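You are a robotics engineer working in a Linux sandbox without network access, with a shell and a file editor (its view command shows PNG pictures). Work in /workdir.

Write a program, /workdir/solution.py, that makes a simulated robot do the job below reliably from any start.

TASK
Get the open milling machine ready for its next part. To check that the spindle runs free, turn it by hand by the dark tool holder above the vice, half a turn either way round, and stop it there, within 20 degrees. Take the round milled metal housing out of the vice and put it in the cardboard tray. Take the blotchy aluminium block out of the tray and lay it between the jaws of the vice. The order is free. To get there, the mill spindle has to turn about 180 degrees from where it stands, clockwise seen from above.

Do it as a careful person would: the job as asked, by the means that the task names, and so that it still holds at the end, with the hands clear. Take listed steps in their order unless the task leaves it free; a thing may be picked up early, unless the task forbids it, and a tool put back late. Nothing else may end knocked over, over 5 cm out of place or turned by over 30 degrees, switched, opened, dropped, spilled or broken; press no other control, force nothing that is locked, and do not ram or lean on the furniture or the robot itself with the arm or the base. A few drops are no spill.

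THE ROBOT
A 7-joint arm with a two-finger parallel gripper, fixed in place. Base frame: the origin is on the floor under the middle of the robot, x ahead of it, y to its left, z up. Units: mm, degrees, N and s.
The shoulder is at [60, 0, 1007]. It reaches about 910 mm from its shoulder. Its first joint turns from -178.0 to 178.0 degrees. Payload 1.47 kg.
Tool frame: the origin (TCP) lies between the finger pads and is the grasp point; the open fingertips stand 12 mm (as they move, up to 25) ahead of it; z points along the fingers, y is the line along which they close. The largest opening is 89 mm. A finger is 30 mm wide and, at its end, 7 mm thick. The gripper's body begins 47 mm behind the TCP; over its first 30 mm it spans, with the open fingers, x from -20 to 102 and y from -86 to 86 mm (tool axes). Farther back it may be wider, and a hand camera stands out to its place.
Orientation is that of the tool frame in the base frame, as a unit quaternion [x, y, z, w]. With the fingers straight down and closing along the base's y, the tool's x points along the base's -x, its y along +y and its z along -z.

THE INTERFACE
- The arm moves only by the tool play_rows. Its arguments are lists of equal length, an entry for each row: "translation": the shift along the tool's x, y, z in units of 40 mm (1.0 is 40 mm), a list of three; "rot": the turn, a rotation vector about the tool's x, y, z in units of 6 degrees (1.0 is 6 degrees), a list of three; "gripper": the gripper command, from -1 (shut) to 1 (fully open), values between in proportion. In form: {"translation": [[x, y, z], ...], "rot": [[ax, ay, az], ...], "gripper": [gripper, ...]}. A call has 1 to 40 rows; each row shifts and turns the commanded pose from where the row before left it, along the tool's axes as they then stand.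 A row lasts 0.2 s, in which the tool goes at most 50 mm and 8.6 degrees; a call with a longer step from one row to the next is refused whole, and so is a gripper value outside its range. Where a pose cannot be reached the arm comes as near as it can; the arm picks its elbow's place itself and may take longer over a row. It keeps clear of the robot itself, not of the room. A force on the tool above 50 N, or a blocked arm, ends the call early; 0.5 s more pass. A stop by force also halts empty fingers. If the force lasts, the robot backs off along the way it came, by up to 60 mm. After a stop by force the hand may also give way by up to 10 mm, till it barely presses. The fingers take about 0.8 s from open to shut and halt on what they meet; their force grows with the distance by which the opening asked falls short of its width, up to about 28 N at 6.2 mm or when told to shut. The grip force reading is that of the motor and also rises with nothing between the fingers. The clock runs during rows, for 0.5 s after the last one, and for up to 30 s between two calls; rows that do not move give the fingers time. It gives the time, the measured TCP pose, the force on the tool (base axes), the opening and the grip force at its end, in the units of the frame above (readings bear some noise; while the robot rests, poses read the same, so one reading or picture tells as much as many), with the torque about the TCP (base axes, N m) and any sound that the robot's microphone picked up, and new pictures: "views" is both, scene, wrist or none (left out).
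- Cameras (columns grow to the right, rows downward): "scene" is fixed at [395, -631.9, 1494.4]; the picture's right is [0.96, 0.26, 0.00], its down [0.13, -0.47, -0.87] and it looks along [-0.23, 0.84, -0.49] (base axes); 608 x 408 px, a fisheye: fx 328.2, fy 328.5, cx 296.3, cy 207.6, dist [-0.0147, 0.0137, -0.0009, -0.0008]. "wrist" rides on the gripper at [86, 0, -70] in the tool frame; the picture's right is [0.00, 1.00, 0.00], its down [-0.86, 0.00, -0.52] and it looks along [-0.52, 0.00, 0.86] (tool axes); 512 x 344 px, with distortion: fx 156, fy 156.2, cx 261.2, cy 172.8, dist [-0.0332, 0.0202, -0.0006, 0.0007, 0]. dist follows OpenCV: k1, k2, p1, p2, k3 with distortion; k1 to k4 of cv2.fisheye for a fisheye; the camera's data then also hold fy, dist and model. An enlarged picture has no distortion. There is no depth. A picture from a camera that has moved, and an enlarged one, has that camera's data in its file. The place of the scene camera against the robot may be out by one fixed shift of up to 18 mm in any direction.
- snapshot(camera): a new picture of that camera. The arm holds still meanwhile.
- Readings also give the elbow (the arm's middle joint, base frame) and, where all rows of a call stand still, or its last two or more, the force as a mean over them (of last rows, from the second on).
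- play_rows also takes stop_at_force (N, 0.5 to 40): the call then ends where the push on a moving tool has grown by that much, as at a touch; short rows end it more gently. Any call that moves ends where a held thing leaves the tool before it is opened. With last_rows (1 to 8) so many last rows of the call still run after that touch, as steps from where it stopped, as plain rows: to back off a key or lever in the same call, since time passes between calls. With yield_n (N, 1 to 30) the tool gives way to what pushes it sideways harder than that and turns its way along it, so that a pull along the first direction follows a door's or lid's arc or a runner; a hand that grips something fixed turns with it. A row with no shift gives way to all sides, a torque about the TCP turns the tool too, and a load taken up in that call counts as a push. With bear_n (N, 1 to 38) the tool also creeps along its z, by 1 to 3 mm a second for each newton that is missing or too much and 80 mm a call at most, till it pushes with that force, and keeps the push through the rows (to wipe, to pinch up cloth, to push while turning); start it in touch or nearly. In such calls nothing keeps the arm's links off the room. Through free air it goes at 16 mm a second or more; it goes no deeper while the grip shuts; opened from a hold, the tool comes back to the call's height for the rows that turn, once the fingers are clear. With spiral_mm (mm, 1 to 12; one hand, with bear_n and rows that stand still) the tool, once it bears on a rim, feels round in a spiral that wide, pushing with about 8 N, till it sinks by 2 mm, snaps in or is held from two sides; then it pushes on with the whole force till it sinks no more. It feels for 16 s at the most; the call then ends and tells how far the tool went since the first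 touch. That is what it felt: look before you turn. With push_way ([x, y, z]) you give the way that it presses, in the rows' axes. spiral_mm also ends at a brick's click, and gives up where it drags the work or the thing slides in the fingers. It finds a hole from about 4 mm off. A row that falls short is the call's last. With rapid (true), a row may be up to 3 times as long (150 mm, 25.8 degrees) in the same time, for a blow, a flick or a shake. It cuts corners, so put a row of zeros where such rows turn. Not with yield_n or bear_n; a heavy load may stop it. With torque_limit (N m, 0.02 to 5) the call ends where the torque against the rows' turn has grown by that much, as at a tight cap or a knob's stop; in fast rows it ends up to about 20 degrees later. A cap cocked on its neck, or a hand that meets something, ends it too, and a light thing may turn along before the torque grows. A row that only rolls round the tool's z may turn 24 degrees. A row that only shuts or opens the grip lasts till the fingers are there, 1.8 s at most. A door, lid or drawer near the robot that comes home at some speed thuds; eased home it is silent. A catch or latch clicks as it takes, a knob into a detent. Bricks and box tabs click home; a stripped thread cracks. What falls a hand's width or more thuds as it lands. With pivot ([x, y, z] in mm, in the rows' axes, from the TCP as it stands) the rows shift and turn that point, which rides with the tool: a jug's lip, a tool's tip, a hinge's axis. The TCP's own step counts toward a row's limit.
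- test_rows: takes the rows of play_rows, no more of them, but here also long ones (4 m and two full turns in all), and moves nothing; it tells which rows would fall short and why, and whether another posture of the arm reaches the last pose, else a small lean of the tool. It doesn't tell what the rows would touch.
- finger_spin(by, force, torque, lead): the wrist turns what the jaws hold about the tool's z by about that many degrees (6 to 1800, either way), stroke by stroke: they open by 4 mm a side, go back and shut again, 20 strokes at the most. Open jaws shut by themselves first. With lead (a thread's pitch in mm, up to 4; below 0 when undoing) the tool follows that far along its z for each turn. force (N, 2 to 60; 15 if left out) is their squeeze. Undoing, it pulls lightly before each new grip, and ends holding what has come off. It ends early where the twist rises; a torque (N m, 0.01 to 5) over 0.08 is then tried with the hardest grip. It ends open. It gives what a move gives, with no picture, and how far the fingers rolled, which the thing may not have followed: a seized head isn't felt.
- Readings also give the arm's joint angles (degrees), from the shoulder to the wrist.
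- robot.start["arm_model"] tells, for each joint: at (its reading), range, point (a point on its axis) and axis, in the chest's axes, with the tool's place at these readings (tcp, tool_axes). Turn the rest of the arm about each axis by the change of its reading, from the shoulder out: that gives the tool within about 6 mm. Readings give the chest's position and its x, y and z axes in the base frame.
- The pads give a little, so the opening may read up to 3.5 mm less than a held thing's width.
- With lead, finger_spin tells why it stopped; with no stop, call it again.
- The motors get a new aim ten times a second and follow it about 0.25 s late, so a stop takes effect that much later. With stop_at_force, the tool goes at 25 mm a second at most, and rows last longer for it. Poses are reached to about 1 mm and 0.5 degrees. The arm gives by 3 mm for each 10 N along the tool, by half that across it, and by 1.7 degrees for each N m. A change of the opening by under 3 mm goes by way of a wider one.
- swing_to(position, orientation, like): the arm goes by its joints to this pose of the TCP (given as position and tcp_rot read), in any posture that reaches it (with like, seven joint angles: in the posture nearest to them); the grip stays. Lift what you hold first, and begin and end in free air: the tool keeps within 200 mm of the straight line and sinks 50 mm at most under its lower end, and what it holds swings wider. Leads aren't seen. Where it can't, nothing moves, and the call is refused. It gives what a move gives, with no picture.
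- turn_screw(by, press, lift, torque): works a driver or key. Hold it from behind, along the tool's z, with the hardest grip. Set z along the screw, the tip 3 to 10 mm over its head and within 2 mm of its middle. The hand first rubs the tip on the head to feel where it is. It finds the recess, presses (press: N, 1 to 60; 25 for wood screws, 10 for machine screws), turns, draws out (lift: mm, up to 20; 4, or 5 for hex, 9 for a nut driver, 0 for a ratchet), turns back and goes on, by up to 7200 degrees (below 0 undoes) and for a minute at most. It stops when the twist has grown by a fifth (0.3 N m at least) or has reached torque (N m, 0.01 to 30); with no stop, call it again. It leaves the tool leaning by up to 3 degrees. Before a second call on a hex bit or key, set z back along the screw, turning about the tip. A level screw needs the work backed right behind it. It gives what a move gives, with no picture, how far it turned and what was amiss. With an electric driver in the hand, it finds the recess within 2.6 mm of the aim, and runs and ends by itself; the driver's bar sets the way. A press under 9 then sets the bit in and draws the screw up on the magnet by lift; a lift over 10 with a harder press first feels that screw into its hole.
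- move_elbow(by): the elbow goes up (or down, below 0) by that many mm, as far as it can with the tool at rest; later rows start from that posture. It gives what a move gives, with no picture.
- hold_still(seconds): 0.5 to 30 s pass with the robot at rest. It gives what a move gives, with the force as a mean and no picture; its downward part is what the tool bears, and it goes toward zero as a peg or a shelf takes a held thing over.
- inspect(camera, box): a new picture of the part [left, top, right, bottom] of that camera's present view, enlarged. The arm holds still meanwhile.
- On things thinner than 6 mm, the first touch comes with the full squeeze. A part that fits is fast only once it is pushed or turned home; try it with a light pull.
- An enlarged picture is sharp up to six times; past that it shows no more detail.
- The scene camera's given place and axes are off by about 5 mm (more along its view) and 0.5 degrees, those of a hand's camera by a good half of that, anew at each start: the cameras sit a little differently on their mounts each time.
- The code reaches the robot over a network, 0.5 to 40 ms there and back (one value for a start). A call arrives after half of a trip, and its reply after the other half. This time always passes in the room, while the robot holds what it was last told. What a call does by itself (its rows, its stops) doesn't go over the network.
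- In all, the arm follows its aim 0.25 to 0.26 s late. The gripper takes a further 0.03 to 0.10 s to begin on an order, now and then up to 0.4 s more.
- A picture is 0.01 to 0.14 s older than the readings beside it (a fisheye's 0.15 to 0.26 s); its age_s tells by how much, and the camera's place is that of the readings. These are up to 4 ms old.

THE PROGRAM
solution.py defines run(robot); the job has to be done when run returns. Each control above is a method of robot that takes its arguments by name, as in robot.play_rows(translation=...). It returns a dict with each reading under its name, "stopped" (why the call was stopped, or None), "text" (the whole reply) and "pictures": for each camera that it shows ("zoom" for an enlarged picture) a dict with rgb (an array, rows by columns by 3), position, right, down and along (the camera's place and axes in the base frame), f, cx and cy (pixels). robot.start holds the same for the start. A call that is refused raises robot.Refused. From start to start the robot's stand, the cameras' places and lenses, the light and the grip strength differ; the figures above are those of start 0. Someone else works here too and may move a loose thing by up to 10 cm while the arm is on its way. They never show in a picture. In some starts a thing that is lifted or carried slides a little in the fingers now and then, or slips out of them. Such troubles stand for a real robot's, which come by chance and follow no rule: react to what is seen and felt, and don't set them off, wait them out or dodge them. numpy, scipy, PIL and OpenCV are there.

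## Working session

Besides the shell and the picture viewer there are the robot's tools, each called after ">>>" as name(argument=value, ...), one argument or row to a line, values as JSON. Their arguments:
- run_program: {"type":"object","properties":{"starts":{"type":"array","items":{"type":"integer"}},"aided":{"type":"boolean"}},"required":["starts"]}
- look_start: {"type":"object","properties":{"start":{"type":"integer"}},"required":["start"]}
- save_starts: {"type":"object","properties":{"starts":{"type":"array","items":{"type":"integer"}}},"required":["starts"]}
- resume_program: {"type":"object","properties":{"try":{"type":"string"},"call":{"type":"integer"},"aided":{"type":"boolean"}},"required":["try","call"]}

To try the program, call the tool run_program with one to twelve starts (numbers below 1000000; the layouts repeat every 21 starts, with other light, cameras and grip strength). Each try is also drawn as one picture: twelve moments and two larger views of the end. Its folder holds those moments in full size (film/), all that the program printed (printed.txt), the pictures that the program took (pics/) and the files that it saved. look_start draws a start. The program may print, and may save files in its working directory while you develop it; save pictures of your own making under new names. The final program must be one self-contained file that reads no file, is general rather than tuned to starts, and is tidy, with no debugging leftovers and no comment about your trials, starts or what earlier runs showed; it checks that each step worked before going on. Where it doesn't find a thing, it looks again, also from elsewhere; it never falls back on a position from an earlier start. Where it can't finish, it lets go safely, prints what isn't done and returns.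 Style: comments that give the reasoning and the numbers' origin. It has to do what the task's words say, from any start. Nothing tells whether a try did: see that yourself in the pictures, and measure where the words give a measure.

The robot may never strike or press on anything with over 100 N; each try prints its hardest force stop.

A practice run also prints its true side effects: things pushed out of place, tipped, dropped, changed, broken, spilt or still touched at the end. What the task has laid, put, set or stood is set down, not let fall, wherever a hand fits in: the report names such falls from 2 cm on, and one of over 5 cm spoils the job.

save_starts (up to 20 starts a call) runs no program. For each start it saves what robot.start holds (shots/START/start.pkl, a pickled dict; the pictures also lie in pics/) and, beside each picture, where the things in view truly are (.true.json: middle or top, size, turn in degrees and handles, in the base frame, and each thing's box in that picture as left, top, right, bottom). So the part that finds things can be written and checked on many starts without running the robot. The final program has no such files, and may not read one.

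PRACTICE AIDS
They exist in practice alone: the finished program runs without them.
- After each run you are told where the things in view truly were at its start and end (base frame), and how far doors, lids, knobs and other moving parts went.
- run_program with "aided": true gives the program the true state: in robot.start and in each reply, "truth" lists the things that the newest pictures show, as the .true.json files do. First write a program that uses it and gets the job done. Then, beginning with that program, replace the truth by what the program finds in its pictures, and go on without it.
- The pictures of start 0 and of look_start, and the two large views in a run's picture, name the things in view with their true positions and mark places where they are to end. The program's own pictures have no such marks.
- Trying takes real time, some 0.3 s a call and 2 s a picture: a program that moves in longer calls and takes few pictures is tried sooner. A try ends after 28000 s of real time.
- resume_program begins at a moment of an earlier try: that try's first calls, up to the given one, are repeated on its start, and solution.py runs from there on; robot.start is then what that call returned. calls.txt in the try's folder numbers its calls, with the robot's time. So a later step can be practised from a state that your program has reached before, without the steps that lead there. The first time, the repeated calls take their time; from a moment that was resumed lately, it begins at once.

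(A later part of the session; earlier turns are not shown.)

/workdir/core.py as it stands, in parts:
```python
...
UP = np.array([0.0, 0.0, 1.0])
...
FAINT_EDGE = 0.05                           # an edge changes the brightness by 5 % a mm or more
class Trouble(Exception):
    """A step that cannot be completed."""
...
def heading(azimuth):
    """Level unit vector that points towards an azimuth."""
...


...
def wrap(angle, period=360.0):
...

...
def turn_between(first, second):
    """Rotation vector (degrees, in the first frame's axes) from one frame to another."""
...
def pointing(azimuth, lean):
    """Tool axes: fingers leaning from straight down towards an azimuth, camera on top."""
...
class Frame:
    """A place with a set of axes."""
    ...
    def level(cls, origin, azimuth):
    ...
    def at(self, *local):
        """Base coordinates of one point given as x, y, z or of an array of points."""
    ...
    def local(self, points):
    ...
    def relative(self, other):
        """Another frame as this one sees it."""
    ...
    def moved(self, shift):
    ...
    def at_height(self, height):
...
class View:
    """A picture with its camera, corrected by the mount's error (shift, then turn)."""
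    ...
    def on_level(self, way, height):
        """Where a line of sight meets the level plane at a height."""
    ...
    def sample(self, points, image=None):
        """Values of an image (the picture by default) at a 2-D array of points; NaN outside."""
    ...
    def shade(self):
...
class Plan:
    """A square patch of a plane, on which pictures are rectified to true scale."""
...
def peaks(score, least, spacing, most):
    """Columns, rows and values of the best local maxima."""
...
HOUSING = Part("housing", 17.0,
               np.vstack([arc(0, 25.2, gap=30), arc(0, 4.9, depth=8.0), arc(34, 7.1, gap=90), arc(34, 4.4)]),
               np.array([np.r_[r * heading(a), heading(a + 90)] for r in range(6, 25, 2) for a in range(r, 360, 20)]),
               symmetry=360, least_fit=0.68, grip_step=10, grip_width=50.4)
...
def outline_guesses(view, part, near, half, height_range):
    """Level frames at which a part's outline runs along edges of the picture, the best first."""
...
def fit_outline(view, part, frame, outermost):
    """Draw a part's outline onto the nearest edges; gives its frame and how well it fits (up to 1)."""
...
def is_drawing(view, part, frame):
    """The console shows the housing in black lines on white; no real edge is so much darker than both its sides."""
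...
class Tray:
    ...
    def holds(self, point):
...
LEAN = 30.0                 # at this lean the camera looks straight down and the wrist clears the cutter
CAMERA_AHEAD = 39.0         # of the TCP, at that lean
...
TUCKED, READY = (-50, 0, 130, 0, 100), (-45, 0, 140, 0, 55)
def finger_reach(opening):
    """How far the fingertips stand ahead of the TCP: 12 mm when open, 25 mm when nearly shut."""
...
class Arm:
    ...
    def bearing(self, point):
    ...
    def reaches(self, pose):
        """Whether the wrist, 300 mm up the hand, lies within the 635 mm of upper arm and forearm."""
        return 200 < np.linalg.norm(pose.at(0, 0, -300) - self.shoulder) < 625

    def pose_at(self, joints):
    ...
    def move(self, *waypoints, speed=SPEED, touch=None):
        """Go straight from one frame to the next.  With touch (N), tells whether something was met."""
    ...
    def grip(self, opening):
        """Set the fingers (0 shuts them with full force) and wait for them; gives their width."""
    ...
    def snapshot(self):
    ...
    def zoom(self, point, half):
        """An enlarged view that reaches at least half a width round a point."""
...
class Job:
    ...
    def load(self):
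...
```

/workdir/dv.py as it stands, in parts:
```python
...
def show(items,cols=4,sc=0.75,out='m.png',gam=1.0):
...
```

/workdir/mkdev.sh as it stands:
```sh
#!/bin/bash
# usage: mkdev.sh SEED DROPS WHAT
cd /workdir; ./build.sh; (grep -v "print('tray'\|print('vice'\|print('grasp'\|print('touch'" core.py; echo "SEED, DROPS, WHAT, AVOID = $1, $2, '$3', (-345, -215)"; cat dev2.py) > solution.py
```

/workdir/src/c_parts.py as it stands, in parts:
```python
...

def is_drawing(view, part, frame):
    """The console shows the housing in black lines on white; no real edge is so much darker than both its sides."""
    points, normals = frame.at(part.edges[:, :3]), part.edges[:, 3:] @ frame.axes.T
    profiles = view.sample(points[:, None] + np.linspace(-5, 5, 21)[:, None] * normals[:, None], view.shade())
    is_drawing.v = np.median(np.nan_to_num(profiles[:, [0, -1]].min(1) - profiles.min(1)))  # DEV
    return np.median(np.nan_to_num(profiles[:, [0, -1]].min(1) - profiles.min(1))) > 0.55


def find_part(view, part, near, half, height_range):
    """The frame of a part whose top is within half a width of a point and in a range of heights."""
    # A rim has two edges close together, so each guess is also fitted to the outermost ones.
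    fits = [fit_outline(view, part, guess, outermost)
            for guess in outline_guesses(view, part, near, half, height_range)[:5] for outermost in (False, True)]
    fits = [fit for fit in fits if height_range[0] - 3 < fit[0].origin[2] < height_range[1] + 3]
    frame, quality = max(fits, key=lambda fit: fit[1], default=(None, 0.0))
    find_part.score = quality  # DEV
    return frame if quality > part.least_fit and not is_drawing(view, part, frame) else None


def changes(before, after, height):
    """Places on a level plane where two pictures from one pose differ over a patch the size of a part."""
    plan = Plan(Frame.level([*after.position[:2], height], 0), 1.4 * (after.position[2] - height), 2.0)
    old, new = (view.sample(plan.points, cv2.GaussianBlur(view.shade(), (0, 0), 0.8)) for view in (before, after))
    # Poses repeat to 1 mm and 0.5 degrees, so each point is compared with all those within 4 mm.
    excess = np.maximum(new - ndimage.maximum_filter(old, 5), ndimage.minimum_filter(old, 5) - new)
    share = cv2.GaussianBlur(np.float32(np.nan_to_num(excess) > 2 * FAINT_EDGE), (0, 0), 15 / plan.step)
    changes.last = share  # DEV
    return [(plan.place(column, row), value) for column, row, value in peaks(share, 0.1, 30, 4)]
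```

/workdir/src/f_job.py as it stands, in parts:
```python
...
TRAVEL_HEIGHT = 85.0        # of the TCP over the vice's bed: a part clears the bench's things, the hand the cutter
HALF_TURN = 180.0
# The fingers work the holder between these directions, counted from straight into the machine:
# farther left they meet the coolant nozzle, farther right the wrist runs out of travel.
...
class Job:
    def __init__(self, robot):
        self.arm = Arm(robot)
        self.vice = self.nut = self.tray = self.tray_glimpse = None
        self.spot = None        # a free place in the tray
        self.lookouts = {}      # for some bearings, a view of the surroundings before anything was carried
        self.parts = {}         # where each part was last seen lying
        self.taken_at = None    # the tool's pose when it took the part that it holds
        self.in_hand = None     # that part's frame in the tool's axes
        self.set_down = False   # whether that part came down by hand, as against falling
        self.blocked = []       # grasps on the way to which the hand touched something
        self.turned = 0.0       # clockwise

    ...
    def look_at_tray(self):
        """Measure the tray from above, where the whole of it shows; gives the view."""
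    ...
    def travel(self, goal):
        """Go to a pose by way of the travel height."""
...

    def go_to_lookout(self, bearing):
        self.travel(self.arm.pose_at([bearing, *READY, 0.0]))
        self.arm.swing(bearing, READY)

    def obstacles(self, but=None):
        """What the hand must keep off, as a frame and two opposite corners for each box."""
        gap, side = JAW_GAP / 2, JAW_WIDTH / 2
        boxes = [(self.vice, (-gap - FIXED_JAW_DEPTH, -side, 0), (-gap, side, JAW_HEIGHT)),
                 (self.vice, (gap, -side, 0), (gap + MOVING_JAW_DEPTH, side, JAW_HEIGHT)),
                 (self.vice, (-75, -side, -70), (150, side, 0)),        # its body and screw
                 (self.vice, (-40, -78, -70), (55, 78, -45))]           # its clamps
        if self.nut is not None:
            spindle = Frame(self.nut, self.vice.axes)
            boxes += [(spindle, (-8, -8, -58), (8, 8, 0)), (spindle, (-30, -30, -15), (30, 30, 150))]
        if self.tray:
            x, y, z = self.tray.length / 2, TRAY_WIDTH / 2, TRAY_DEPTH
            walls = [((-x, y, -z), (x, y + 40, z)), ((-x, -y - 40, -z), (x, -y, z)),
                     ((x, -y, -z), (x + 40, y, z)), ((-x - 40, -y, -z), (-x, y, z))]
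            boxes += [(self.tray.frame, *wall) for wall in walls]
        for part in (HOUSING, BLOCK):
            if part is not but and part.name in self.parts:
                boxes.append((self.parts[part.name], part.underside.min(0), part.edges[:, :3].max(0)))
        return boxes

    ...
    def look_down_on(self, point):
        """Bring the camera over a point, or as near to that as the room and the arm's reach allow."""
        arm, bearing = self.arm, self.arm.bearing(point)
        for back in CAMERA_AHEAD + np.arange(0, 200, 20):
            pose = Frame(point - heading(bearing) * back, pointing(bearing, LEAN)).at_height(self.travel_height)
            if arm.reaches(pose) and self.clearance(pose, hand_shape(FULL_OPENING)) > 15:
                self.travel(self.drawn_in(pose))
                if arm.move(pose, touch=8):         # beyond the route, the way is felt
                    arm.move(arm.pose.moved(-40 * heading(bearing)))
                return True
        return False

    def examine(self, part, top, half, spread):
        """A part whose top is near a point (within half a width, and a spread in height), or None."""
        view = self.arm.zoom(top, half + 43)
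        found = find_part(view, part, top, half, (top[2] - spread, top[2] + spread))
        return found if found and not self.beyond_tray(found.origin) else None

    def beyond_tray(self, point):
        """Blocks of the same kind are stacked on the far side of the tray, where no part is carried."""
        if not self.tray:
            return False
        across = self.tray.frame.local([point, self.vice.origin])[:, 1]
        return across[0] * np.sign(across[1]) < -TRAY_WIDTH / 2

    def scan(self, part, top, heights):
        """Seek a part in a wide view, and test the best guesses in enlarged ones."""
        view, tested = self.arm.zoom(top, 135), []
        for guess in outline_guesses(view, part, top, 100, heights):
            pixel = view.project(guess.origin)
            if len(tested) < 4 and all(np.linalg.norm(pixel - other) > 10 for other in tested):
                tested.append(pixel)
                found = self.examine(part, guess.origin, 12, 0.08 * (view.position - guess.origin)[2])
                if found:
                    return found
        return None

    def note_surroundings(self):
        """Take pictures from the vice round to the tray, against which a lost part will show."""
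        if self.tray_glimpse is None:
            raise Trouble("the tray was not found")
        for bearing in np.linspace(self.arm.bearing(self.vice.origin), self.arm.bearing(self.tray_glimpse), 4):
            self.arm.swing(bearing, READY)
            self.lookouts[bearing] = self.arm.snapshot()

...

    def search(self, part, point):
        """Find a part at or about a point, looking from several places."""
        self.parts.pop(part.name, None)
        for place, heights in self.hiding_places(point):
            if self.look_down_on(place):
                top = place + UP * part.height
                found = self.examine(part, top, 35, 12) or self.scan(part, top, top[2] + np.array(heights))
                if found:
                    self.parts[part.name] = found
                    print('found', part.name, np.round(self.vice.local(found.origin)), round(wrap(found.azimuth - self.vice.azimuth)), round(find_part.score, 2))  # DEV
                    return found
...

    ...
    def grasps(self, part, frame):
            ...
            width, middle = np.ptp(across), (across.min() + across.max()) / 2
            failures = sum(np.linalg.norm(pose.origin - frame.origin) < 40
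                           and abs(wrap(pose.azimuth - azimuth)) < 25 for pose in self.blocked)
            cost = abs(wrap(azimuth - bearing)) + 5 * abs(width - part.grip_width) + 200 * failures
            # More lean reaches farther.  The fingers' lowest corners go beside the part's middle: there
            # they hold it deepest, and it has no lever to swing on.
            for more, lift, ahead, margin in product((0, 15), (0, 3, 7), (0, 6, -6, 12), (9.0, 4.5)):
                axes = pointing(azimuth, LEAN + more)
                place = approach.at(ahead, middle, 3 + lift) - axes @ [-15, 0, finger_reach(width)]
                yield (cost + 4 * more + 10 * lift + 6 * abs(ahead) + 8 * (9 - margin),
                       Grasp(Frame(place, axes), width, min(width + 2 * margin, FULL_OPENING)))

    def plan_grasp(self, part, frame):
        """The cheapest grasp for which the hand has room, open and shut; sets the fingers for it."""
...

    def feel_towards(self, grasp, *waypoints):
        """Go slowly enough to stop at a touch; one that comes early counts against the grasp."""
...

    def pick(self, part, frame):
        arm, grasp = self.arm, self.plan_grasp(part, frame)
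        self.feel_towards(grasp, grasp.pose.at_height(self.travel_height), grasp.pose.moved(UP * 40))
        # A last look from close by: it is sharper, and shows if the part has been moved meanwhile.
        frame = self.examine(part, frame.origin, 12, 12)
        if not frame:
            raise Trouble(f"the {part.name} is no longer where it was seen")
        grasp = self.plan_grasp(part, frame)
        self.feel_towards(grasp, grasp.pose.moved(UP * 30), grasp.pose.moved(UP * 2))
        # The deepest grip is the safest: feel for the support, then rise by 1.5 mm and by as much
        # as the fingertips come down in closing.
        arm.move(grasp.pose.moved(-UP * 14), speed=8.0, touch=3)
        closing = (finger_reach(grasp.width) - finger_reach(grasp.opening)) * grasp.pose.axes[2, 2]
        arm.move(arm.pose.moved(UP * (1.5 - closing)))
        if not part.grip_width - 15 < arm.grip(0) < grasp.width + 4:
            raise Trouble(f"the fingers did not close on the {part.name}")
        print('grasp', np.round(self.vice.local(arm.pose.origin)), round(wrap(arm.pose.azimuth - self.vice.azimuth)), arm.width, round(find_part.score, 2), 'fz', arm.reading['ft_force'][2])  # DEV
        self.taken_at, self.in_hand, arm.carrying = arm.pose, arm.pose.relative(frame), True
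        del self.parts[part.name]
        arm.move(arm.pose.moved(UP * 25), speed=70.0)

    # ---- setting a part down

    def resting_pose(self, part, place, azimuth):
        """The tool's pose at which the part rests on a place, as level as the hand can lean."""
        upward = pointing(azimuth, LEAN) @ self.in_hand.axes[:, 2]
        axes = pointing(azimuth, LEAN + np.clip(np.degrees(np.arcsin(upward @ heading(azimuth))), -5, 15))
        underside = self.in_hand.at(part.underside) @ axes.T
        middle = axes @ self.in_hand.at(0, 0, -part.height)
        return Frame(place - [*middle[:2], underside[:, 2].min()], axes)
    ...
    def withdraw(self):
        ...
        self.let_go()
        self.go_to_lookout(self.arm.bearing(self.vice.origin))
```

>>> run_program(
  starts=[0,1,19,22],
)

```text
start 0: the program crashed; ended at 22 s after 22 calls; force stops 0; side effects: none; picture: runs/024_start0/film.png
truly, at the start (base frame, mm): mill spindle middle [431.0, 361.0, 1273.0], turned to 0.0 degrees (shut 0.0, open 360.0); milled metal housing middle [426.0, 355.0, 944.0], turned -135.0 degrees; cardboard tray middle [218.0, -491.0, 886.0], turned -136.0 degrees; tarnished aluminium block middle [197.0, -469.0, 873.0], turned -135.0 degrees; machine vice top [431.0, 361.0, 930.0], turned -135.0 degrees; screen console middle [292.0, -166.0, 902.0], turned -135.0 degrees; console run button middle [276.0, -290.0, 940.0], slid to -0.0 (shut 0.0, open 2.0)
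truly, at the end (base frame, mm): mill spindle middle [431.0, 361.0, 1273.0], turned to 0.0 degrees (shut 0.0, open 360.0); milled metal housing middle [426.0, 355.0, 944.0], turned -135.0 degrees; cardboard tray middle [218.0, -491.0, 886.0], turned -136.0 degrees; tarnished aluminium block middle [197.0, -469.0, 873.0], turned -135.0 degrees; machine vice top [431.0, 361.0, 930.0], turned -135.0 degrees; console run button middle [276.0, -290.0, 940.0], slid to -0.0 (shut 0.0, open 2.0); screen console middle [292.0, -166.0, 902.0], turned -135.0 degrees
truly, parts that move: mill spindle turns from 0 (shut) to 360 (open) degrees: 0 at the start, 0 to 0 on the way, 0 at the end; console run button slides from 0 (shut) to 2 (open) mm: -0 at the start, -0 to -0 on the way, -0 at the end; vice jaw slides from 0 (shut) to 19 (open) mm: 0 at the start, 0 to 0 on the way, 0 at the end
Traceback (most recent call last):
  File "solution.py", line 1305, in run
    job.note_surroundings(); job.choose_spot()
    ~~~~~~~~~~~~~~~~~~~~~^^
  File "solution.py", line 1050, in note_surroundings
    self.arm.swing(bearing, READY)
    ~~~~~~~~~~~~~~^^^^^^^^^^^^^^^^
  File "solution.py", line 665, in swing
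    self.reading = self.robot.swing_to(position=way[-1].origin.tolist(), like=joints.tolist(),
                   ~~~~~~~~~~~~~~~~~~~^^^^^^^^^^^^^^^^^^^^^^^^^^^^^^^^^^^^^^^^^^^^^^^^^^^^^^^^
Refused: it found no way there; nothing moved

start 1: the program crashed; ended at 24 s after 22 calls; force stops 0; side effects: none; picture: runs/024_start1/film.png
truly, at the start (base frame, mm): mill spindle middle [502.0, 290.0, 1273.0], turned to 0.0 degrees (shut 0.0, open 360.0); milled metal housing middle [497.0, 285.0, 944.0], turned -135.0 degrees; cardboard tray middle [289.0, -561.0, 886.0], turned -136.0 degrees; tarnished aluminium block middle [268.0, -540.0, 873.0], turned -135.0 degrees; machine vice top [502.0, 290.0, 930.0], turned -135.0 degrees; spindle head middle [595.0, 383.0, 1506.0], slid to 0.0 (shut 0.0, open 250.0)
truly, at the end (base frame, mm): mill spindle middle [502.0, 290.0, 1273.0], turned to 0.0 degrees (shut 0.0, open 360.0); milled metal housing middle [497.0, 285.0, 944.0], turned -135.0 degrees; cardboard tray middle [289.0, -561.0, 886.0], turned -136.0 degrees; tarnished aluminium block middle [268.0, -540.0, 873.0], turned -135.0 degrees; machine vice top [502.0, 290.0, 930.0], turned -135.0 degrees; screen console middle [362.0, -237.0, 902.0], turned -135.0 degrees; console run button middle [347.0, -360.0, 940.0], slid to -0.0 (shut 0.0, open 2.0)
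truly, parts that move: mill spindle turns from 0 (shut) to 360 (open) degrees: 0 at the start, 0 to 0 on the way, 0 at the end; spindle head slides from 0 (shut) to 250 (open) mm: 0 at the start, 0 to 0 on the way, 0 at the end; vice jaw slides from 0 (shut) to 19 (open) mm: 0 at the start, 0 to 0 on the way, 0 at the end; console run button slides from 0 (shut) to 2 (open) mm: -0 at the start, -0 to -0 on the way, -0 at the end
Traceback (most recent call last):
  File "solution.py", line 1305, in run
    job.note_surroundings(); job.choose_spot()
    ~~~~~~~~~~~~~~~~~~~~~^^
  File "solution.py", line 1050, in note_surroundings
    self.arm.swing(bearing, READY)
    ~~~~~~~~~~~~~~^^^^^^^^^^^^^^^^
  File "solution.py", line 665, in swing
    self.reading = self.robot.swing_to(position=way[-1].origin.tolist(), like=joints.tolist(),
                   ~~~~~~~~~~~~~~~~~~~^^^^^^^^^^^^^^^^^^^^^^^^^^^^^^^^^^^^^^^^^^^^^^^^^^^^^^^^
Refused: it found no way there; nothing moved

start 19: the program ran to its end; ended at 325 s after 231 calls; force stops 0; side effects: part was dropped, not set down; milled metal housing was let fall 10 cm into its place; picture: runs/024_start19/film.png
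truly, at the start (base frame, mm): milled metal housing middle [250.0, 603.0, 944.0], turned -90.0 degrees; cardboard tray middle [701.0, -143.0, 886.0], turned -91.0 degrees; tarnished aluminium block middle [671.0, -142.0, 873.0], turned -90.0 degrees; machine vice top [250.0, 610.0, 930.0], turned -90.0 degrees; braided console lead middle [408.0, 44.0, 845.0]; console run button middle [600.0, 40.0, 940.0], slid to -0.0 (shut 0.0, open 2.0); screen console middle [524.0, 139.0, 902.0], turned -90.0 degrees
truly, at the end (base frame, mm): milled metal housing middle [692.0, 146.0, 868.0], turned -7.0 degrees; cardboard tray middle [701.0, -143.0, 886.0], turned -91.0 degrees; tarnished aluminium block middle [671.0, -142.0, 873.0], turned -90.0 degrees; machine vice top [250.0, 610.0, 930.0], turned -90.0 degrees; braided console lead middle [408.0, 44.0, 845.0]; screen console middle [523.0, 139.0, 902.0], turned -90.0 degrees; console run button middle [600.0, 40.0, 940.0], slid to -0.0 (shut 0.0, open 2.0); aluminium block middle [496.0, -309.0, 889.0], turned -90.0 degrees
truly, parts that move: console run button slides from 0 (shut) to 2 (open) mm: -0 at the start, -0 to -0 on the way, -0 at the end; mill spindle turns from 0 (shut) to 360 (open) degrees: 0 at the start, 0 to 0 on the way, 0 at the end; vice jaw slides from 0 (shut) to 19 (open) mm: 0 at the start, 0 to 0 on the way, 0 at the end; coolant reservoir lid turns from 0 (shut) to 92 (open) degrees: -0 at the start, -0 to -0 on the way, -0 at the end; vice valve turns from 0 (shut) to 90 (open) degrees: 0 at the start, 0 to 0 on the way, 0 at the end
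found housing [ 1. -0. 21.] 179 0.93
Trying again: DROP
at [-574. -415.   82.]
found housing [-468. -433.  -54.] -89 0.86
Trying again: the hand touched something on its way to the part
changes [(30, 2, 0.82), (-177, -328, 0.18), (-7, -442, 0.17), (-731, -271, 0.12), (-469, -463, 0.54), (112, 28, 0.32), (-269, -417, 0.25), (56, 54, 0.18), (-461, -447, 0.77), (-459, -449, 0.83)]
found housing [-464. -431. -123.] -94 0.78
Trying again: the hand touched something on its way to the part
changes [(31, 3, 0.86), (12, 527, 0.36), (-204, 292, 0.19), (-55, -320, 0.17), (-469, -462, 0.58), (107, 31, 0.43), (-201, -271, 0.17), (-585, -22, 0.15), (-463, -447, 0.76), (-461, -447, 0.79)]
found housing [-464. -433.  -58.] -96 0.85
Trying again: the hand touched something on its way to the part
changes [(28, 2, 0.8), (-468, -462, 0.55), (112, 29, 0.34), (-192, -370, 0.28), (-148, -356, 0.27), (-462, -448, 0.77), (-459, -449, 0.8), (-822, -42, 0.26), (-832, 58, 0.22)]
found housing [-462. -433.  -61.] -98 0.8
Trying again: the hand touched something on its way to the part
changes [(-624, 26, 1.0), (-602, 104, 1.0), (-556, 262, 0.99), (-530, 348, 0.99), (-469, -464, 0.53), (112, 28, 0.3), (-269, -404, 0.29), (52, 54, 0.28), (-755, 120, 1.0), (-421, 204, 0.99), (-871, 89, 0.99), (-531, 152, 0.99), (-463, -447, 0.78), (-820, -40, 0.17)]
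SHORT [ 182.  -13. 1018.] [ 108.    4. 1014.] 6 time: 325.1
position: [182.4, -13.4, 1018.0]
tcp_rot: [0.965, -0.042, 0.257, 0.009]
ft_force: [-0.4, -0.2, 0.3]
wrist_torque: [0.0, 0.0, 0.02]
grip_width: 88.8
finger_force: 0.0
joint angles: [70.6, -114.4, 4.3, 164.7, -28.1, 117.8, 58.2]
elbow: [-40.2, -274.1, 933.0]
out of reach, approached as far as the arm can: row 1 (row 1: the arm would meet the robot's body; short by 4.0 mm and 0.0 degrees)
joints allow a turn about the tool's z of: [0.0, 0.0]
chest position: [-0.1, 0.1, 1007.1]
chest axes: [[1.0, 0.0, 0.0], [0.0, 1.0, 0.0], [0.0, 0.0, 1.0]]
FAILED a move fell short 325.1

start 22: the program crashed; ended at 22 s after 22 calls; force stops 0; side effects: none; picture: runs/024_start22/film.png
truly, at the start (base frame, mm): mill spindle middle [502.0, 290.0, 1273.0], turned to 0.0 degrees (shut 0.0, open 360.0); milled metal housing middle [497.0, 285.0, 944.0], turned -135.0 degrees; cardboard tray middle [289.0, -561.0, 886.0], turned -136.0 degrees; tarnished aluminium block middle [268.0, -540.0, 873.0], turned -135.0 degrees; machine vice top [502.0, 290.0, 930.0], turned -135.0 degrees; screen console middle [362.0, -237.0, 902.0], turned -135.0 degrees; console run button middle [346.0, -361.0, 940.0], slid to -0.0 (shut 0.0, open 2.0); braided console lead middle [213.0, -222.0, 845.0]
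truly, at the end (base frame, mm): mill spindle middle [502.0, 290.0, 1273.0], turned to 0.0 degrees (shut 0.0, open 360.0); milled metal housing middle [497.0, 285.0, 944.0], turned -135.0 degrees; cardboard tray middle [289.0, -561.0, 886.0], turned -136.0 degrees; tarnished aluminium block middle [268.0, -540.0, 873.0], turned -135.0 degrees; machine vice top [502.0, 290.0, 930.0], turned -135.0 degrees; screen console middle [362.0, -237.0, 902.0], turned -135.0 degrees; console run button middle [346.0, -361.0, 940.0], slid to -0.0 (shut 0.0, open 2.0)
truly, parts that move: mill spindle turns from 0 (shut) to 360 (open) degrees: 0 at the start, 0 to 0 on the way, 0 at the end; console run button slides from 0 (shut) to 2 (open) mm: -0 at the start, -0 to -0 on the way, -0 at the end; vice jaw slides from 0 (shut) to 19 (open) mm: 0 at the start, 0 to 0 on the way, 0 at the end; vice valve turns from 0 (shut) to 90 (open) degrees: 0 at the start, 0 to 0 on the way, 0 at the end
Traceback (most recent call last):
  File "solution.py", line 1305, in run
    job.note_surroundings(); job.choose_spot()
    ~~~~~~~~~~~~~~~~~~~~~^^
  File "solution.py", line 1050, in note_surroundings
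    self.arm.swing(bearing, READY)
    ~~~~~~~~~~~~~~^^^^^^^^^^^^^^^^
  File "solution.py", line 665, in swing
    self.reading = self.robot.swing_to(position=way[-1].origin.tolist(), like=joints.tolist(),
                   ~~~~~~~~~~~~~~~~~~~^^^^^^^^^^^^^^^^^^^^^^^^^^^^^^^^^^^^^^^^^^^^^^^^^^^^^^^^
Refused: it found no way there; nothing moved
```

```bash
cd /workdir; tail -n 5 runs/024_start0/calls.txt; ls runs/024_start19/pics | grep png | tr '\n' ' ' | cut -c1-1500
```

```text
17 18.9 s snapshot
18 20.3 s swing_to
19 20.3 s snapshot
20 21.7 s swing_to
21 21.7 s snapshot
000_scene.png 000_wrist.png 001_wrist.png 002_zoom.png 003_zoom.png 005_wrist.png 006_zoom.png 009_wrist.png 010_zoom.png 011_zoom.png 012_zoom.png 014_wrist.png 015_zoom.png 019_zoom.png 021_zoom.png 025_zoom.png 027_zoom.png 029_zoom.png 033_wrist.png 035_wrist.png 037_wrist.png 039_wrist.png 042_wrist.png 044_wrist.png 048_zoom.png 050_zoom.png 064_zoom.png 065_zoom.png 066_zoom.png 070_zoom.png 077_zoom.png 078_zoom.png 079_zoom.png 081_zoom.png 082_zoom.png 083_zoom.png 087_wrist.png 091_wrist.png 094_wrist.png 098_wrist.png 102_zoom.png 103_zoom.png 104_zoom.png 105_zoom.png 106_zoom.png 107_zoom.png 111_zoom.png 112_zoom.png 113_zoom.png 114_zoom.png 115_zoom.png 116_zoom.png 120_zoom.png 121_zoom.png 122_zoom.png 129_zoom.png 130_zoom.png 131_zoom.png 133_zoom.png 134_zoom.png 135_zoom.png 138_wrist.png 142_wrist.png 145_wrist.png 149_wrist.png 152_zoom.png 153_zoom.png 154_zoom.png 156_zoom.png 157_zoom.png 158_zoom.png 161_zoom.png 162_zoom.png 163_zoom.png 165_zoom.png 166_zoom.png 167_zoom.png 170_zoom.png 171_zoom.png 172_zoom.png 173_zoom.png 174_zoom.png 175_zoom.png 179_zoom.png 181_zoom.png 188_zoom.png 189_zoom.png 190_zoom.png 191_zoom.png 192_zoom.png 193_zoom.png 197_wrist.png 200_wrist.png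 203_wrist.png 207_wrist.png 210_zoom.png 211_zoom.png 212_zoom.png 213_zoom.png 214_zoom.png 215_zoom.png 219_zoom.png 220_zoom.png 221_zoom.png 222_zoom.png 223_zoom.png 224_zoom.png 227_zoom.png 230_zoom.png 236_zoom.png 237_zoom.png 238_zoom.png 239_zoom.png 240_zoo
```

View /workdir/runs/024_start19/film.png

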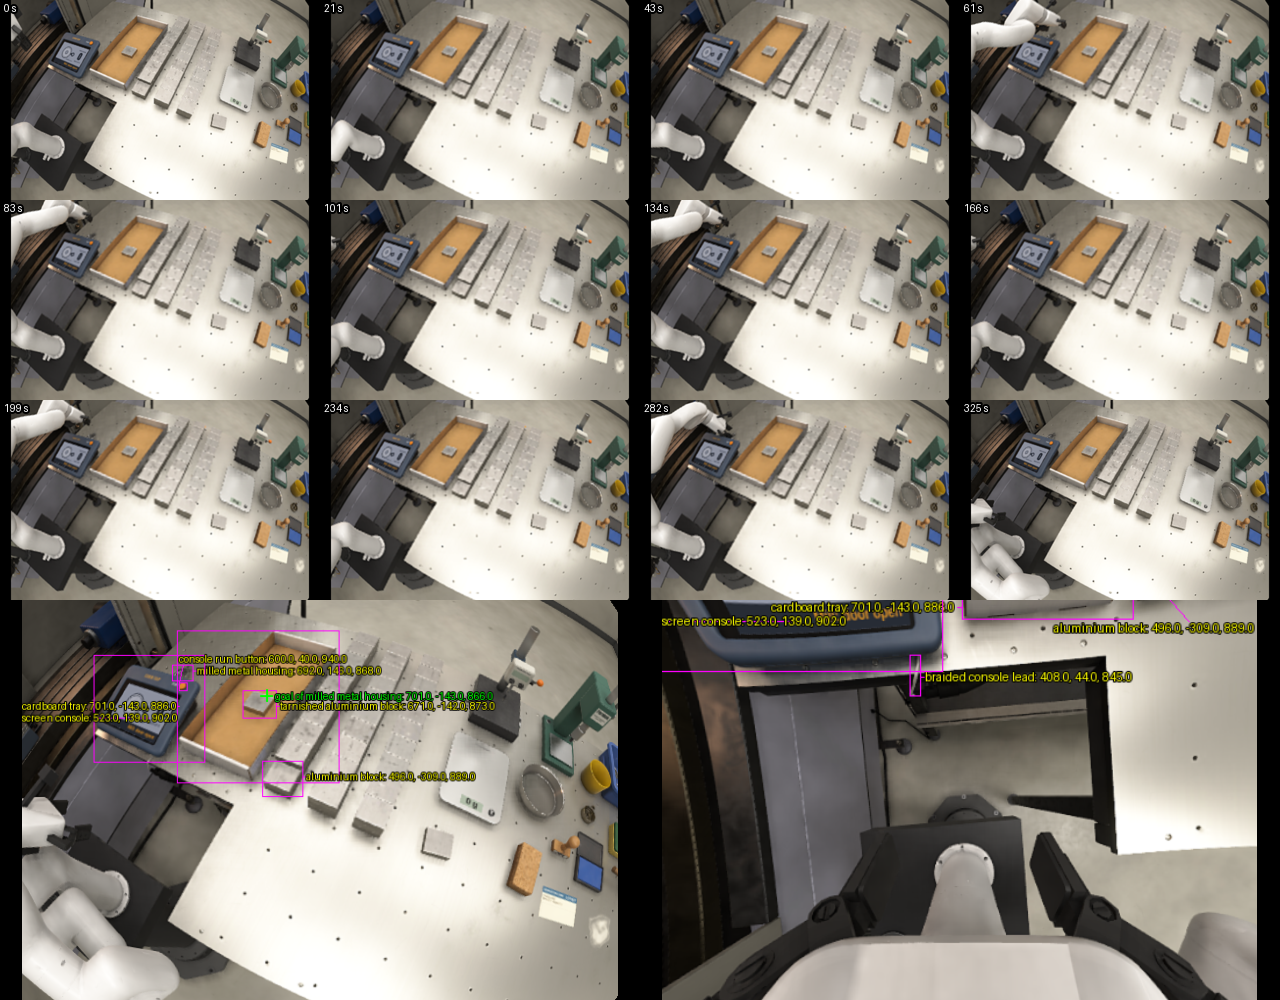

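```bash
cd /workdir; P=runs/024_start19/pics; python mont.py -c3 -s0.8 $P/037_wrist.png $P/094_wrist.png $P/102_zoom.png $P/103_zoom.png $P/122_zoom.png $P/070_zoom.png; cat off.py geo.py | head -70
```

```text
from core import *
from dv import *
import geo,os,time
np.set_printoptions(precision=1,suppress=True,linewidth=200)
RUNS=(3,4,5,7,11,19,14,82)
def setup(s):
    f=f'/tmp/cal{s}.pkl'; D=data(s); o,M=geo.vice_of(s)
    if not os.path.exists(f):
        S=[]
        for d in D:
            if d['label']=='cal':
                r=find_vice(View(d['pic']),o+[0,0,940],110,(900,980))
                if r: S.append((d['pic'],r[1])); v=r[0]
        v,e,r=calibrate(S,v); pickle.dump((v.origin,v.azimuth,e),open(f,'wb'))
    p,az,e=pickle.load(open(f,'rb'))
    return D,Frame.level(p,az),e,Frame(o,M)
def pick(D,label): return [d for d in D if d['label']==label]
def rect(view,frame,half,step): return np.nan_to_num(view.sample(Plan(frame,half,step).points))[::-1]
from lib import *
import json,glob
from PIL import Image,ImageDraw
def vice_of(s):
    for c in ('wrist','scene'):
        for t in json.load(open(f'shots/{s}/pics/000_{c}.true.json'))['things']:
            if t['name']=='machine vice': 
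                a=np.radians(t['yaw']+180); return np.array([t['top'][0],t['top'][1],0.]),Rot.from_rotvec([0,0,a]).as_matrix()
def load(f,s=None):
    c=json.load(open(f[:-4]+'.json')); c['rgb']=np.array(Image.open(f).convert('RGB'))
    if s is not None:
        o,R=vice_of(s)
        c['position']=R.T@(np.array(c['position'])-o)
        for k in('right','down','along'): c[k]=R.T@np.array(c[k])
    return c
def tri(obs):
    A=np.zeros((3,3));b=np.zeros(3);L=[]
    for c,uv in obs:
        d=rays(c,[uv])[0];M=np.eye(3)-np.outer(d,d);A+=M;b+=M@np.array(c['position']);L.append((M,np.array(c['position'])))
    P=np.linalg.solve(A,b); return np.round(P,1),[round(float(np.linalg.norm(M@(P-p))),1) for M,p in L]
def hit(c,uv,ax,val):
    d=rays(c,uv);p=np.array(c['position']); return p+d*((val-p[ax])/d[:,ax])[:,None]
def ortho(c,o,ex,ey,w,h):
    X,Y=np.meshgrid(np.arange(w),np.arange(h)); P=np.array(o,float)+X.reshape(-1,1)*np.array(ex,float)+Y.reshape(-1,1)*np.array(ey,float)
    uv=project(c,P); d=(P-c['position']); ok=(d@np.array(c['along']))/np.linalg.norm(d,axis=1)>0.35; uv[~ok]=-10
    return cv2.remap(c['rgb'],uv.reshape(h,w,2).astype('float32'),None,cv2.INTER_CUBIC)
def grid(f,out,sc=2,gam=0.7,step=50):
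    im=Image.open(f).convert('RGB'); im=Image.fromarray((255*(np.array(im)/255.)**gam).astype('uint8')).resize((im.width*sc,im.height*sc),Image.LANCZOS)
    d=ImageDraw.Draw(im)
    for x in range(0,im.width//sc,step):
        for y in range(0,im.height//sc,step):
            d.ellipse([x*sc-1,y*sc-1,x*sc+2,y*sc+2],fill=(255,0,255))
            if x==0 or y==0: d.text((x*sc+3,y*sc),str(x+y),fill=(255,255,0))
    im.save(out)
```

View /workdir/m.png

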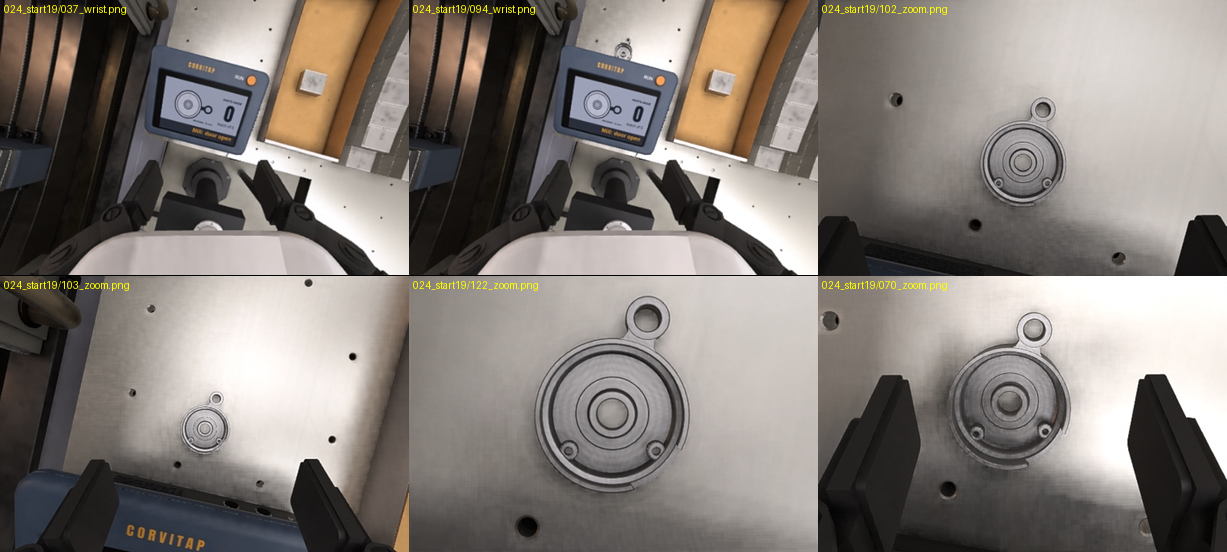

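```bash
cd /workdir; cat > t28.py <<'E'
from core import *
import geo,glob,sys
np.set_printoptions(precision=1,suppress=True,linewidth=200)
true=np.array([692,146,877.])
for n in (64,66,70,77,81,102,103,104,105,120,122):
    v=View(geo.load(f'runs/024_start19/pics/{n:03d}_zoom.png'))
    fits=[(g,)+fit_outline(v,HOUSING,g,o) for g in outline_guesses(v,HOUSING,true,35,(865,889))[:3] for o in (0,1)]
    if not fits: print(n,'none'); continue
    g,f,q=max(fits,key=lambda x:x[2]); is_drawing(v,HOUSING,f)
    print(n,np.round(v.position),round(v.focal[0]),f.origin-true,round(q,2),'draw',round(float(is_drawing.v),2),'tilt',round(np.degrees(np.arccos(f.axes[2,2]))),[round(x[2],2) for x in fits])
E
python t28.py
```

```text
64 [ 667.   36. 1118.] 373 [-6.5 -3.  -1.9] 0.87 draw 0.33 tilt 3 [0.77, 0.76, 0.82, 0.85, 0.85, 0.87]
66 [ 667.   36. 1118.] 714 [-7.7 -4.5  4.5] 0.84 draw 0.4 tilt 5 [0.84, 0.77, 0.78, 0.82, 0.69, 0.78]
70 [ 725.  149. 1034.] 492 [ -6.4   1.8 -14.4] 0.79 draw 0.41 tilt 1 [0.78, 0.74, 0.79, 0.71, 0.66, 0.75]
77 [ 685.  142. 1118.] 373 [ -5.    3.  -20.3] 0.86 draw 0.76 tilt 0 [0.85, 0.84, 0.81, 0.86, 0.78, 0.79]
81 none
102 [ 702.  151. 1118.] 517 [ -6.2   2.2 -22.2] 0.88 draw 0.84 tilt 0 [0.88, 0.72, 0.71, 0.71, 0.83, 0.79]
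103 [ 702.  151. 1118.] 297 [ -6.    2.4 -20.9] 0.79 draw 0.57 tilt 0 [0.61, 0.79, 0.64, 0.65, 0.63, 0.61]
104 [ 702.  151. 1118.] 836 [ -6.3   2.3 -22.4] 0.86 draw 0.88 tilt 1 [0.86, 0.81, 0.8, 0.78, 0.82, 0.74]
105 [ 702.  151. 1118.] 672 [ -6.2   2.3 -21.9] 0.9 draw 0.85 tilt 1 [0.9, 0.69, 0.72, 0.68, 0.86, 0.85]
120 [ 699.  149. 1117.] 514 [ -6.1   2.4 -21.8] 0.89 draw 0.91 tilt 1 [0.89, 0.82, 0.83, 0.8, 0.84, 0.84]
122 [ 699.  149. 1117.] 928 [-5.7  3.5 -9.8] 0.87 draw 0.6 tilt 1 [0.83, 0.77, 0.82, 0.87, 0.7, 0.79]
```

```bash
cd /workdir; python - <<'E'
p='src/c_parts.py'; s=open(p).read()
a=s.index("def is_drawing("); b=s.index("def find_part(")
s=s[:a]+s[b:]
s=s.replace(" and not is_drawing(view, part, frame)","")
s=s[:s.index("def changes(")]+'''class Change:
    """Where a picture differs from an earlier one from the same pose, as seen on a level plane."""

    def __init__(self, before, after, height):
        self.view, self.height = after, height
        self.plan = Plan(Frame.level([*after.position[:2], height], 0), 1.4 * (after.position[2] - height), 2.0)
        old, new = (view.sample(self.plan.points, cv2.GaussianBlur(view.shade(), (0, 0), 0.8))
                    for view in (before, after))
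        # Poses repeat to 1 mm and 0.5 degrees, so each point is compared with all those within 4 mm.
        excess = np.maximum(new - ndimage.maximum_filter(old, 5), ndimage.minimum_filter(old, 5) - new)
        differs = np.float32(np.nan_to_num(excess) > 2 * FAINT_EDGE)
        self.share = cv2.GaussianBlur(differs, (0, 0), 15 / self.plan.step)     # over a part's area

    def spots(self):
        return [(value, self.plan.place(column, row)) for column, row, value in peaks(self.share, 0.2, 30, 4)]

    def covers(self, point):
        behind = self.plan.frame.local(self.view.on_level(point - self.view.position, self.height))
        return ndimage.map_coordinates(self.share, behind[1::-1, None] / self.plan.step + self.plan.middle, order=0) > 0.2
'''
open(p,'w').write(s)

p='src/f_job.py'; s=open(p).read()
s=s.replace('''        self.lookouts = {}      # for some bearings, a view of the surroundings before anything was carried
''','''        self.lookouts = []      # poses, each with its view of the surroundings before anything was carried
        self.changes = []       # what has changed in these views since
''')
a=s.index("    def go_to_lookout("); b=s.index("    def obstacles(")
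s=s[:a]+s[b:]
s=s.replace('''        self.go_to_lookout(self.arm.bearing(self.vice.origin))''','''        self.travel(self.lookout(self.arm.bearing(self.vice.origin)))''')
s=s.replace('''    def obstacles(self''','''    def lookout(self, bearing):
        """A pose well clear of everything, from which the camera looks down on a wide stretch."""
        return self.arm.pose_at([bearing, *READY, 0.0])

    def obstacles(self''')
a=s.index("    def examine("); b=s.index("    def scan(")
s=s[:a]+'''    def examine(self, part, top, half, spread):
        """A part whose top is near a point (within half a width, and a spread in height), or None."""
        view = self.arm.zoom(top, half + 43)
        found = find_part(view, part, top, half, (top[2] - spread, top[2] + spread))
        return found if found and self.may_be_ours(found.origin) else None

    def may_be_ours(self, point):
        """More blocks are stacked by the tray, and the console shows a housing: these were there before."""
        return (self.tray.holds(point) or np.linalg.norm((point - self.vice.origin)[:2]) < 150
                or any(change.covers(point) for change in self.changes))

'''+s[b:]
a=s.index("    def note_surroundings("); b=s.index("    def search(")
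s=s[:a]+'''    def view_from(self, pose):
        self.travel(pose)
        self.arm.move(pose)         # takes out the error of the long way
        return self.arm.snapshot()

    def note_surroundings(self):
        """Take pictures from the vice round to the tray, against which a lost part will show."""
        if self.tray_glimpse is None:
            raise Trouble("the tray was not found")
        bearings = np.linspace(self.arm.bearing(self.vice.origin), self.arm.bearing(self.tray_glimpse), 4)
        self.lookouts = [(pose, self.view_from(pose)) for pose in map(self.lookout, bearings)]

    def hiding_places(self, point):
        """Where a part last seen at a point may lie: places, with how far under and over each."""
        if self.tray.holds(point):
            self.look_at_tray()
            yield self.tray.frame.at(self.tray.frame.local(point)[0], 0, 0), (-12, 30)
        elif self.may_be_ours(point):
            yield np.array([*point[:2], self.vice.origin[2]]), (-150, 25)
        # A lost part can come to rest anywhere from the jaws' tops down to the door's sill.
        self.changes = [Change(before, self.view_from(pose), self.tray.frame.origin[2])
                        for pose, before in self.lookouts]
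        spots = sorted((spot for change in self.changes for spot in change.spots()), key=lambda spot: -spot[0])
        print('changes', [(*np.round(self.vice.local(p)[:2]).astype(int).tolist(), round(float(v), 2)) for v, p in spots[:8]])  # DEV
        for _, place in spots[:8]:
            yield place, (-85, 90)
        for along in (-0.3, 0.3):
            yield self.tray.frame.at(along * self.tray.length, 0, 0), (-12, 30)

'''+s[b:]
s=s.replace('''            for more, lift, ahead, margin in product((0, 15), (0, 3, 7), (0, 6, -6, 12), (9.0, 4.5)):
                axes = pointing(azimuth, LEAN + more)
''','''            for more, lift, ahead, margin in product((0, 15, -20), (0, 3, 7), (0, 6, -6, 12), (9.0, 4.5)):
                axes = pointing(azimuth, LEAN + more)
''')
s=s.replace('''            failures = sum(np.linalg.norm(pose.origin - frame.origin) < 40
                           and abs(wrap(pose.azimuth - azimuth)) < 25 for pose in self.blocked)
            cost = abs(wrap(azimuth - bearing)) + 5 * abs(width - part.grip_width) + 200 * failures
''','''            cost = abs(wrap(azimuth - bearing)) + 5 * abs(width - part.grip_width)
''')
s=s.replace('''                yield (cost + 4 * more + 10 * lift + 6 * abs(ahead) + 8 * (9 - margin),
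''','''                failures = sum(np.linalg.norm(pose.origin - place) < 40
                               and np.linalg.norm(turn_between(pose.axes, axes)) < 19 for pose in self.blocked)
                yield (cost + max(4 * more, -more) + 10 * lift + 6 * abs(ahead) + 8 * (9 - margin) + 200 * failures,
''')
a=s.index("    def feel_towards("); b=s.index("    # ---- setting a part down")
s=s[:a]+'''    def pick(self, part, frame):
        arm, grasp = self.arm, self.plan_grasp(part, frame)
        self.blocked.append(grasp.pose)             # until it has proved good
        if arm.move(grasp.pose.at_height(self.travel_height), grasp.pose.moved(UP * 40), touch=8):
            raise Trouble(f"the hand touched something on its way to the {part.name}")
        # A last look from close by: it is sharper, and shows if the part has been moved meanwhile.
        self.blocked.pop()
        frame = self.examine(part, frame.origin, 12, 15)
        if not frame:
            raise Trouble(f"the {part.name} is no longer where it was seen")
        grasp = self.plan_grasp(part, frame)
        self.blocked.append(grasp.pose)
        # The deepest grip is the safest, and the height is seen least well: feel for the support.
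        if not arm.move(grasp.pose.moved(UP * 30), grasp.pose.moved(UP * 2), touch=8):
            arm.move(grasp.pose.moved(-UP * 16), speed=8.0, touch=3)
        if np.linalg.norm(arm.pose.origin - grasp.pose.origin) > 25:
            raise Trouble(f"the hand touched something on its way to the {part.name}")
        # Rise by 1.5 mm, and by as much as the fingertips come down in closing.
        closing = (finger_reach(grasp.width) - finger_reach(grasp.opening)) * grasp.pose.axes[2, 2]
        arm.move(arm.pose.moved(UP * (1.5 - closing)))
        if not part.grip_width - 15 < arm.grip(0) < grasp.width + 4:
            raise Trouble(f"the fingers did not close on the {part.name}")
        print('grasp', np.round(self.vice.local(arm.pose.origin)), round(wrap(arm.pose.azimuth - self.vice.azimuth)), arm.width, round(find_part.score, 2), 'dz', round(arm.pose.origin[2] - grasp.pose.origin[2], 1))  # DEV
        self.blocked.pop()
        self.taken_at, self.in_hand, arm.carrying = arm.pose, grasp.pose.relative(frame), True
        del self.parts[part.name]
        arm.move(arm.pose.moved(UP * 25), speed=70.0)

'''+s[b:]
s=s.replace("return 200 < np.linalg","return 200 < np.linalg")
s=s.replace('''        for back in CAMERA_AHEAD + np.arange(0, 200, 20):
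            pose = Frame(point - heading(bearing) * back, pointing(bearing, LEAN)).at_height(self.travel_height)
            if arm.reaches(pose)''','''        distance = np.linalg.norm((point - arm.shoulder)[:2])
        for back in np.arange(CAMERA_AHEAD, min(distance - NEAREST, 240), 20):
            pose = Frame(point - heading(bearing) * back, pointing(bearing, LEAN)).at_height(self.travel_height)
            if arm.reaches(pose)''')
s=s.replace('''HALF_TURN = 180.0
''','''NEAREST = 250.0             # with the TCP nearer to the shoulder, the arm folds against the robot's body
HALF_TURN = 180.0
''')
s=s.replace('''                    print('found', part.name, np.round(self.vice.local(found.origin)), round(wrap(found.azimuth - self.vice.azimuth)), round(find_part.score, 2))  # DEV''','''                    print('found', part.name, np.round(self.vice.local(found.origin)), round(wrap(found.azimuth - self.vice.azimuth)), 'tilt', round(np.degrees(np.arccos(found.axes[2, 2]))), round(find_part.score, 2), 't', self.arm.reading['time'])  # DEV''')
open(p,'w').write(s)
E
sed -i "s/\\\\|print('grasp'//" mkdev.sh; cat mkdev.sh; ./mkdev.sh 1 3 housing; python -c "import solution"
```

```text
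#!/bin/bash
# usage: mkdev.sh SEED DROPS WHAT
cd /workdir; ./build.sh; (grep -v "print('tray'\|print('vice'\|print('touch'" core.py; echo "SEED, DROPS, WHAT, AVOID = $1, $2, '$3', (-345, -215)"; cat dev2.py) > solution.py
```

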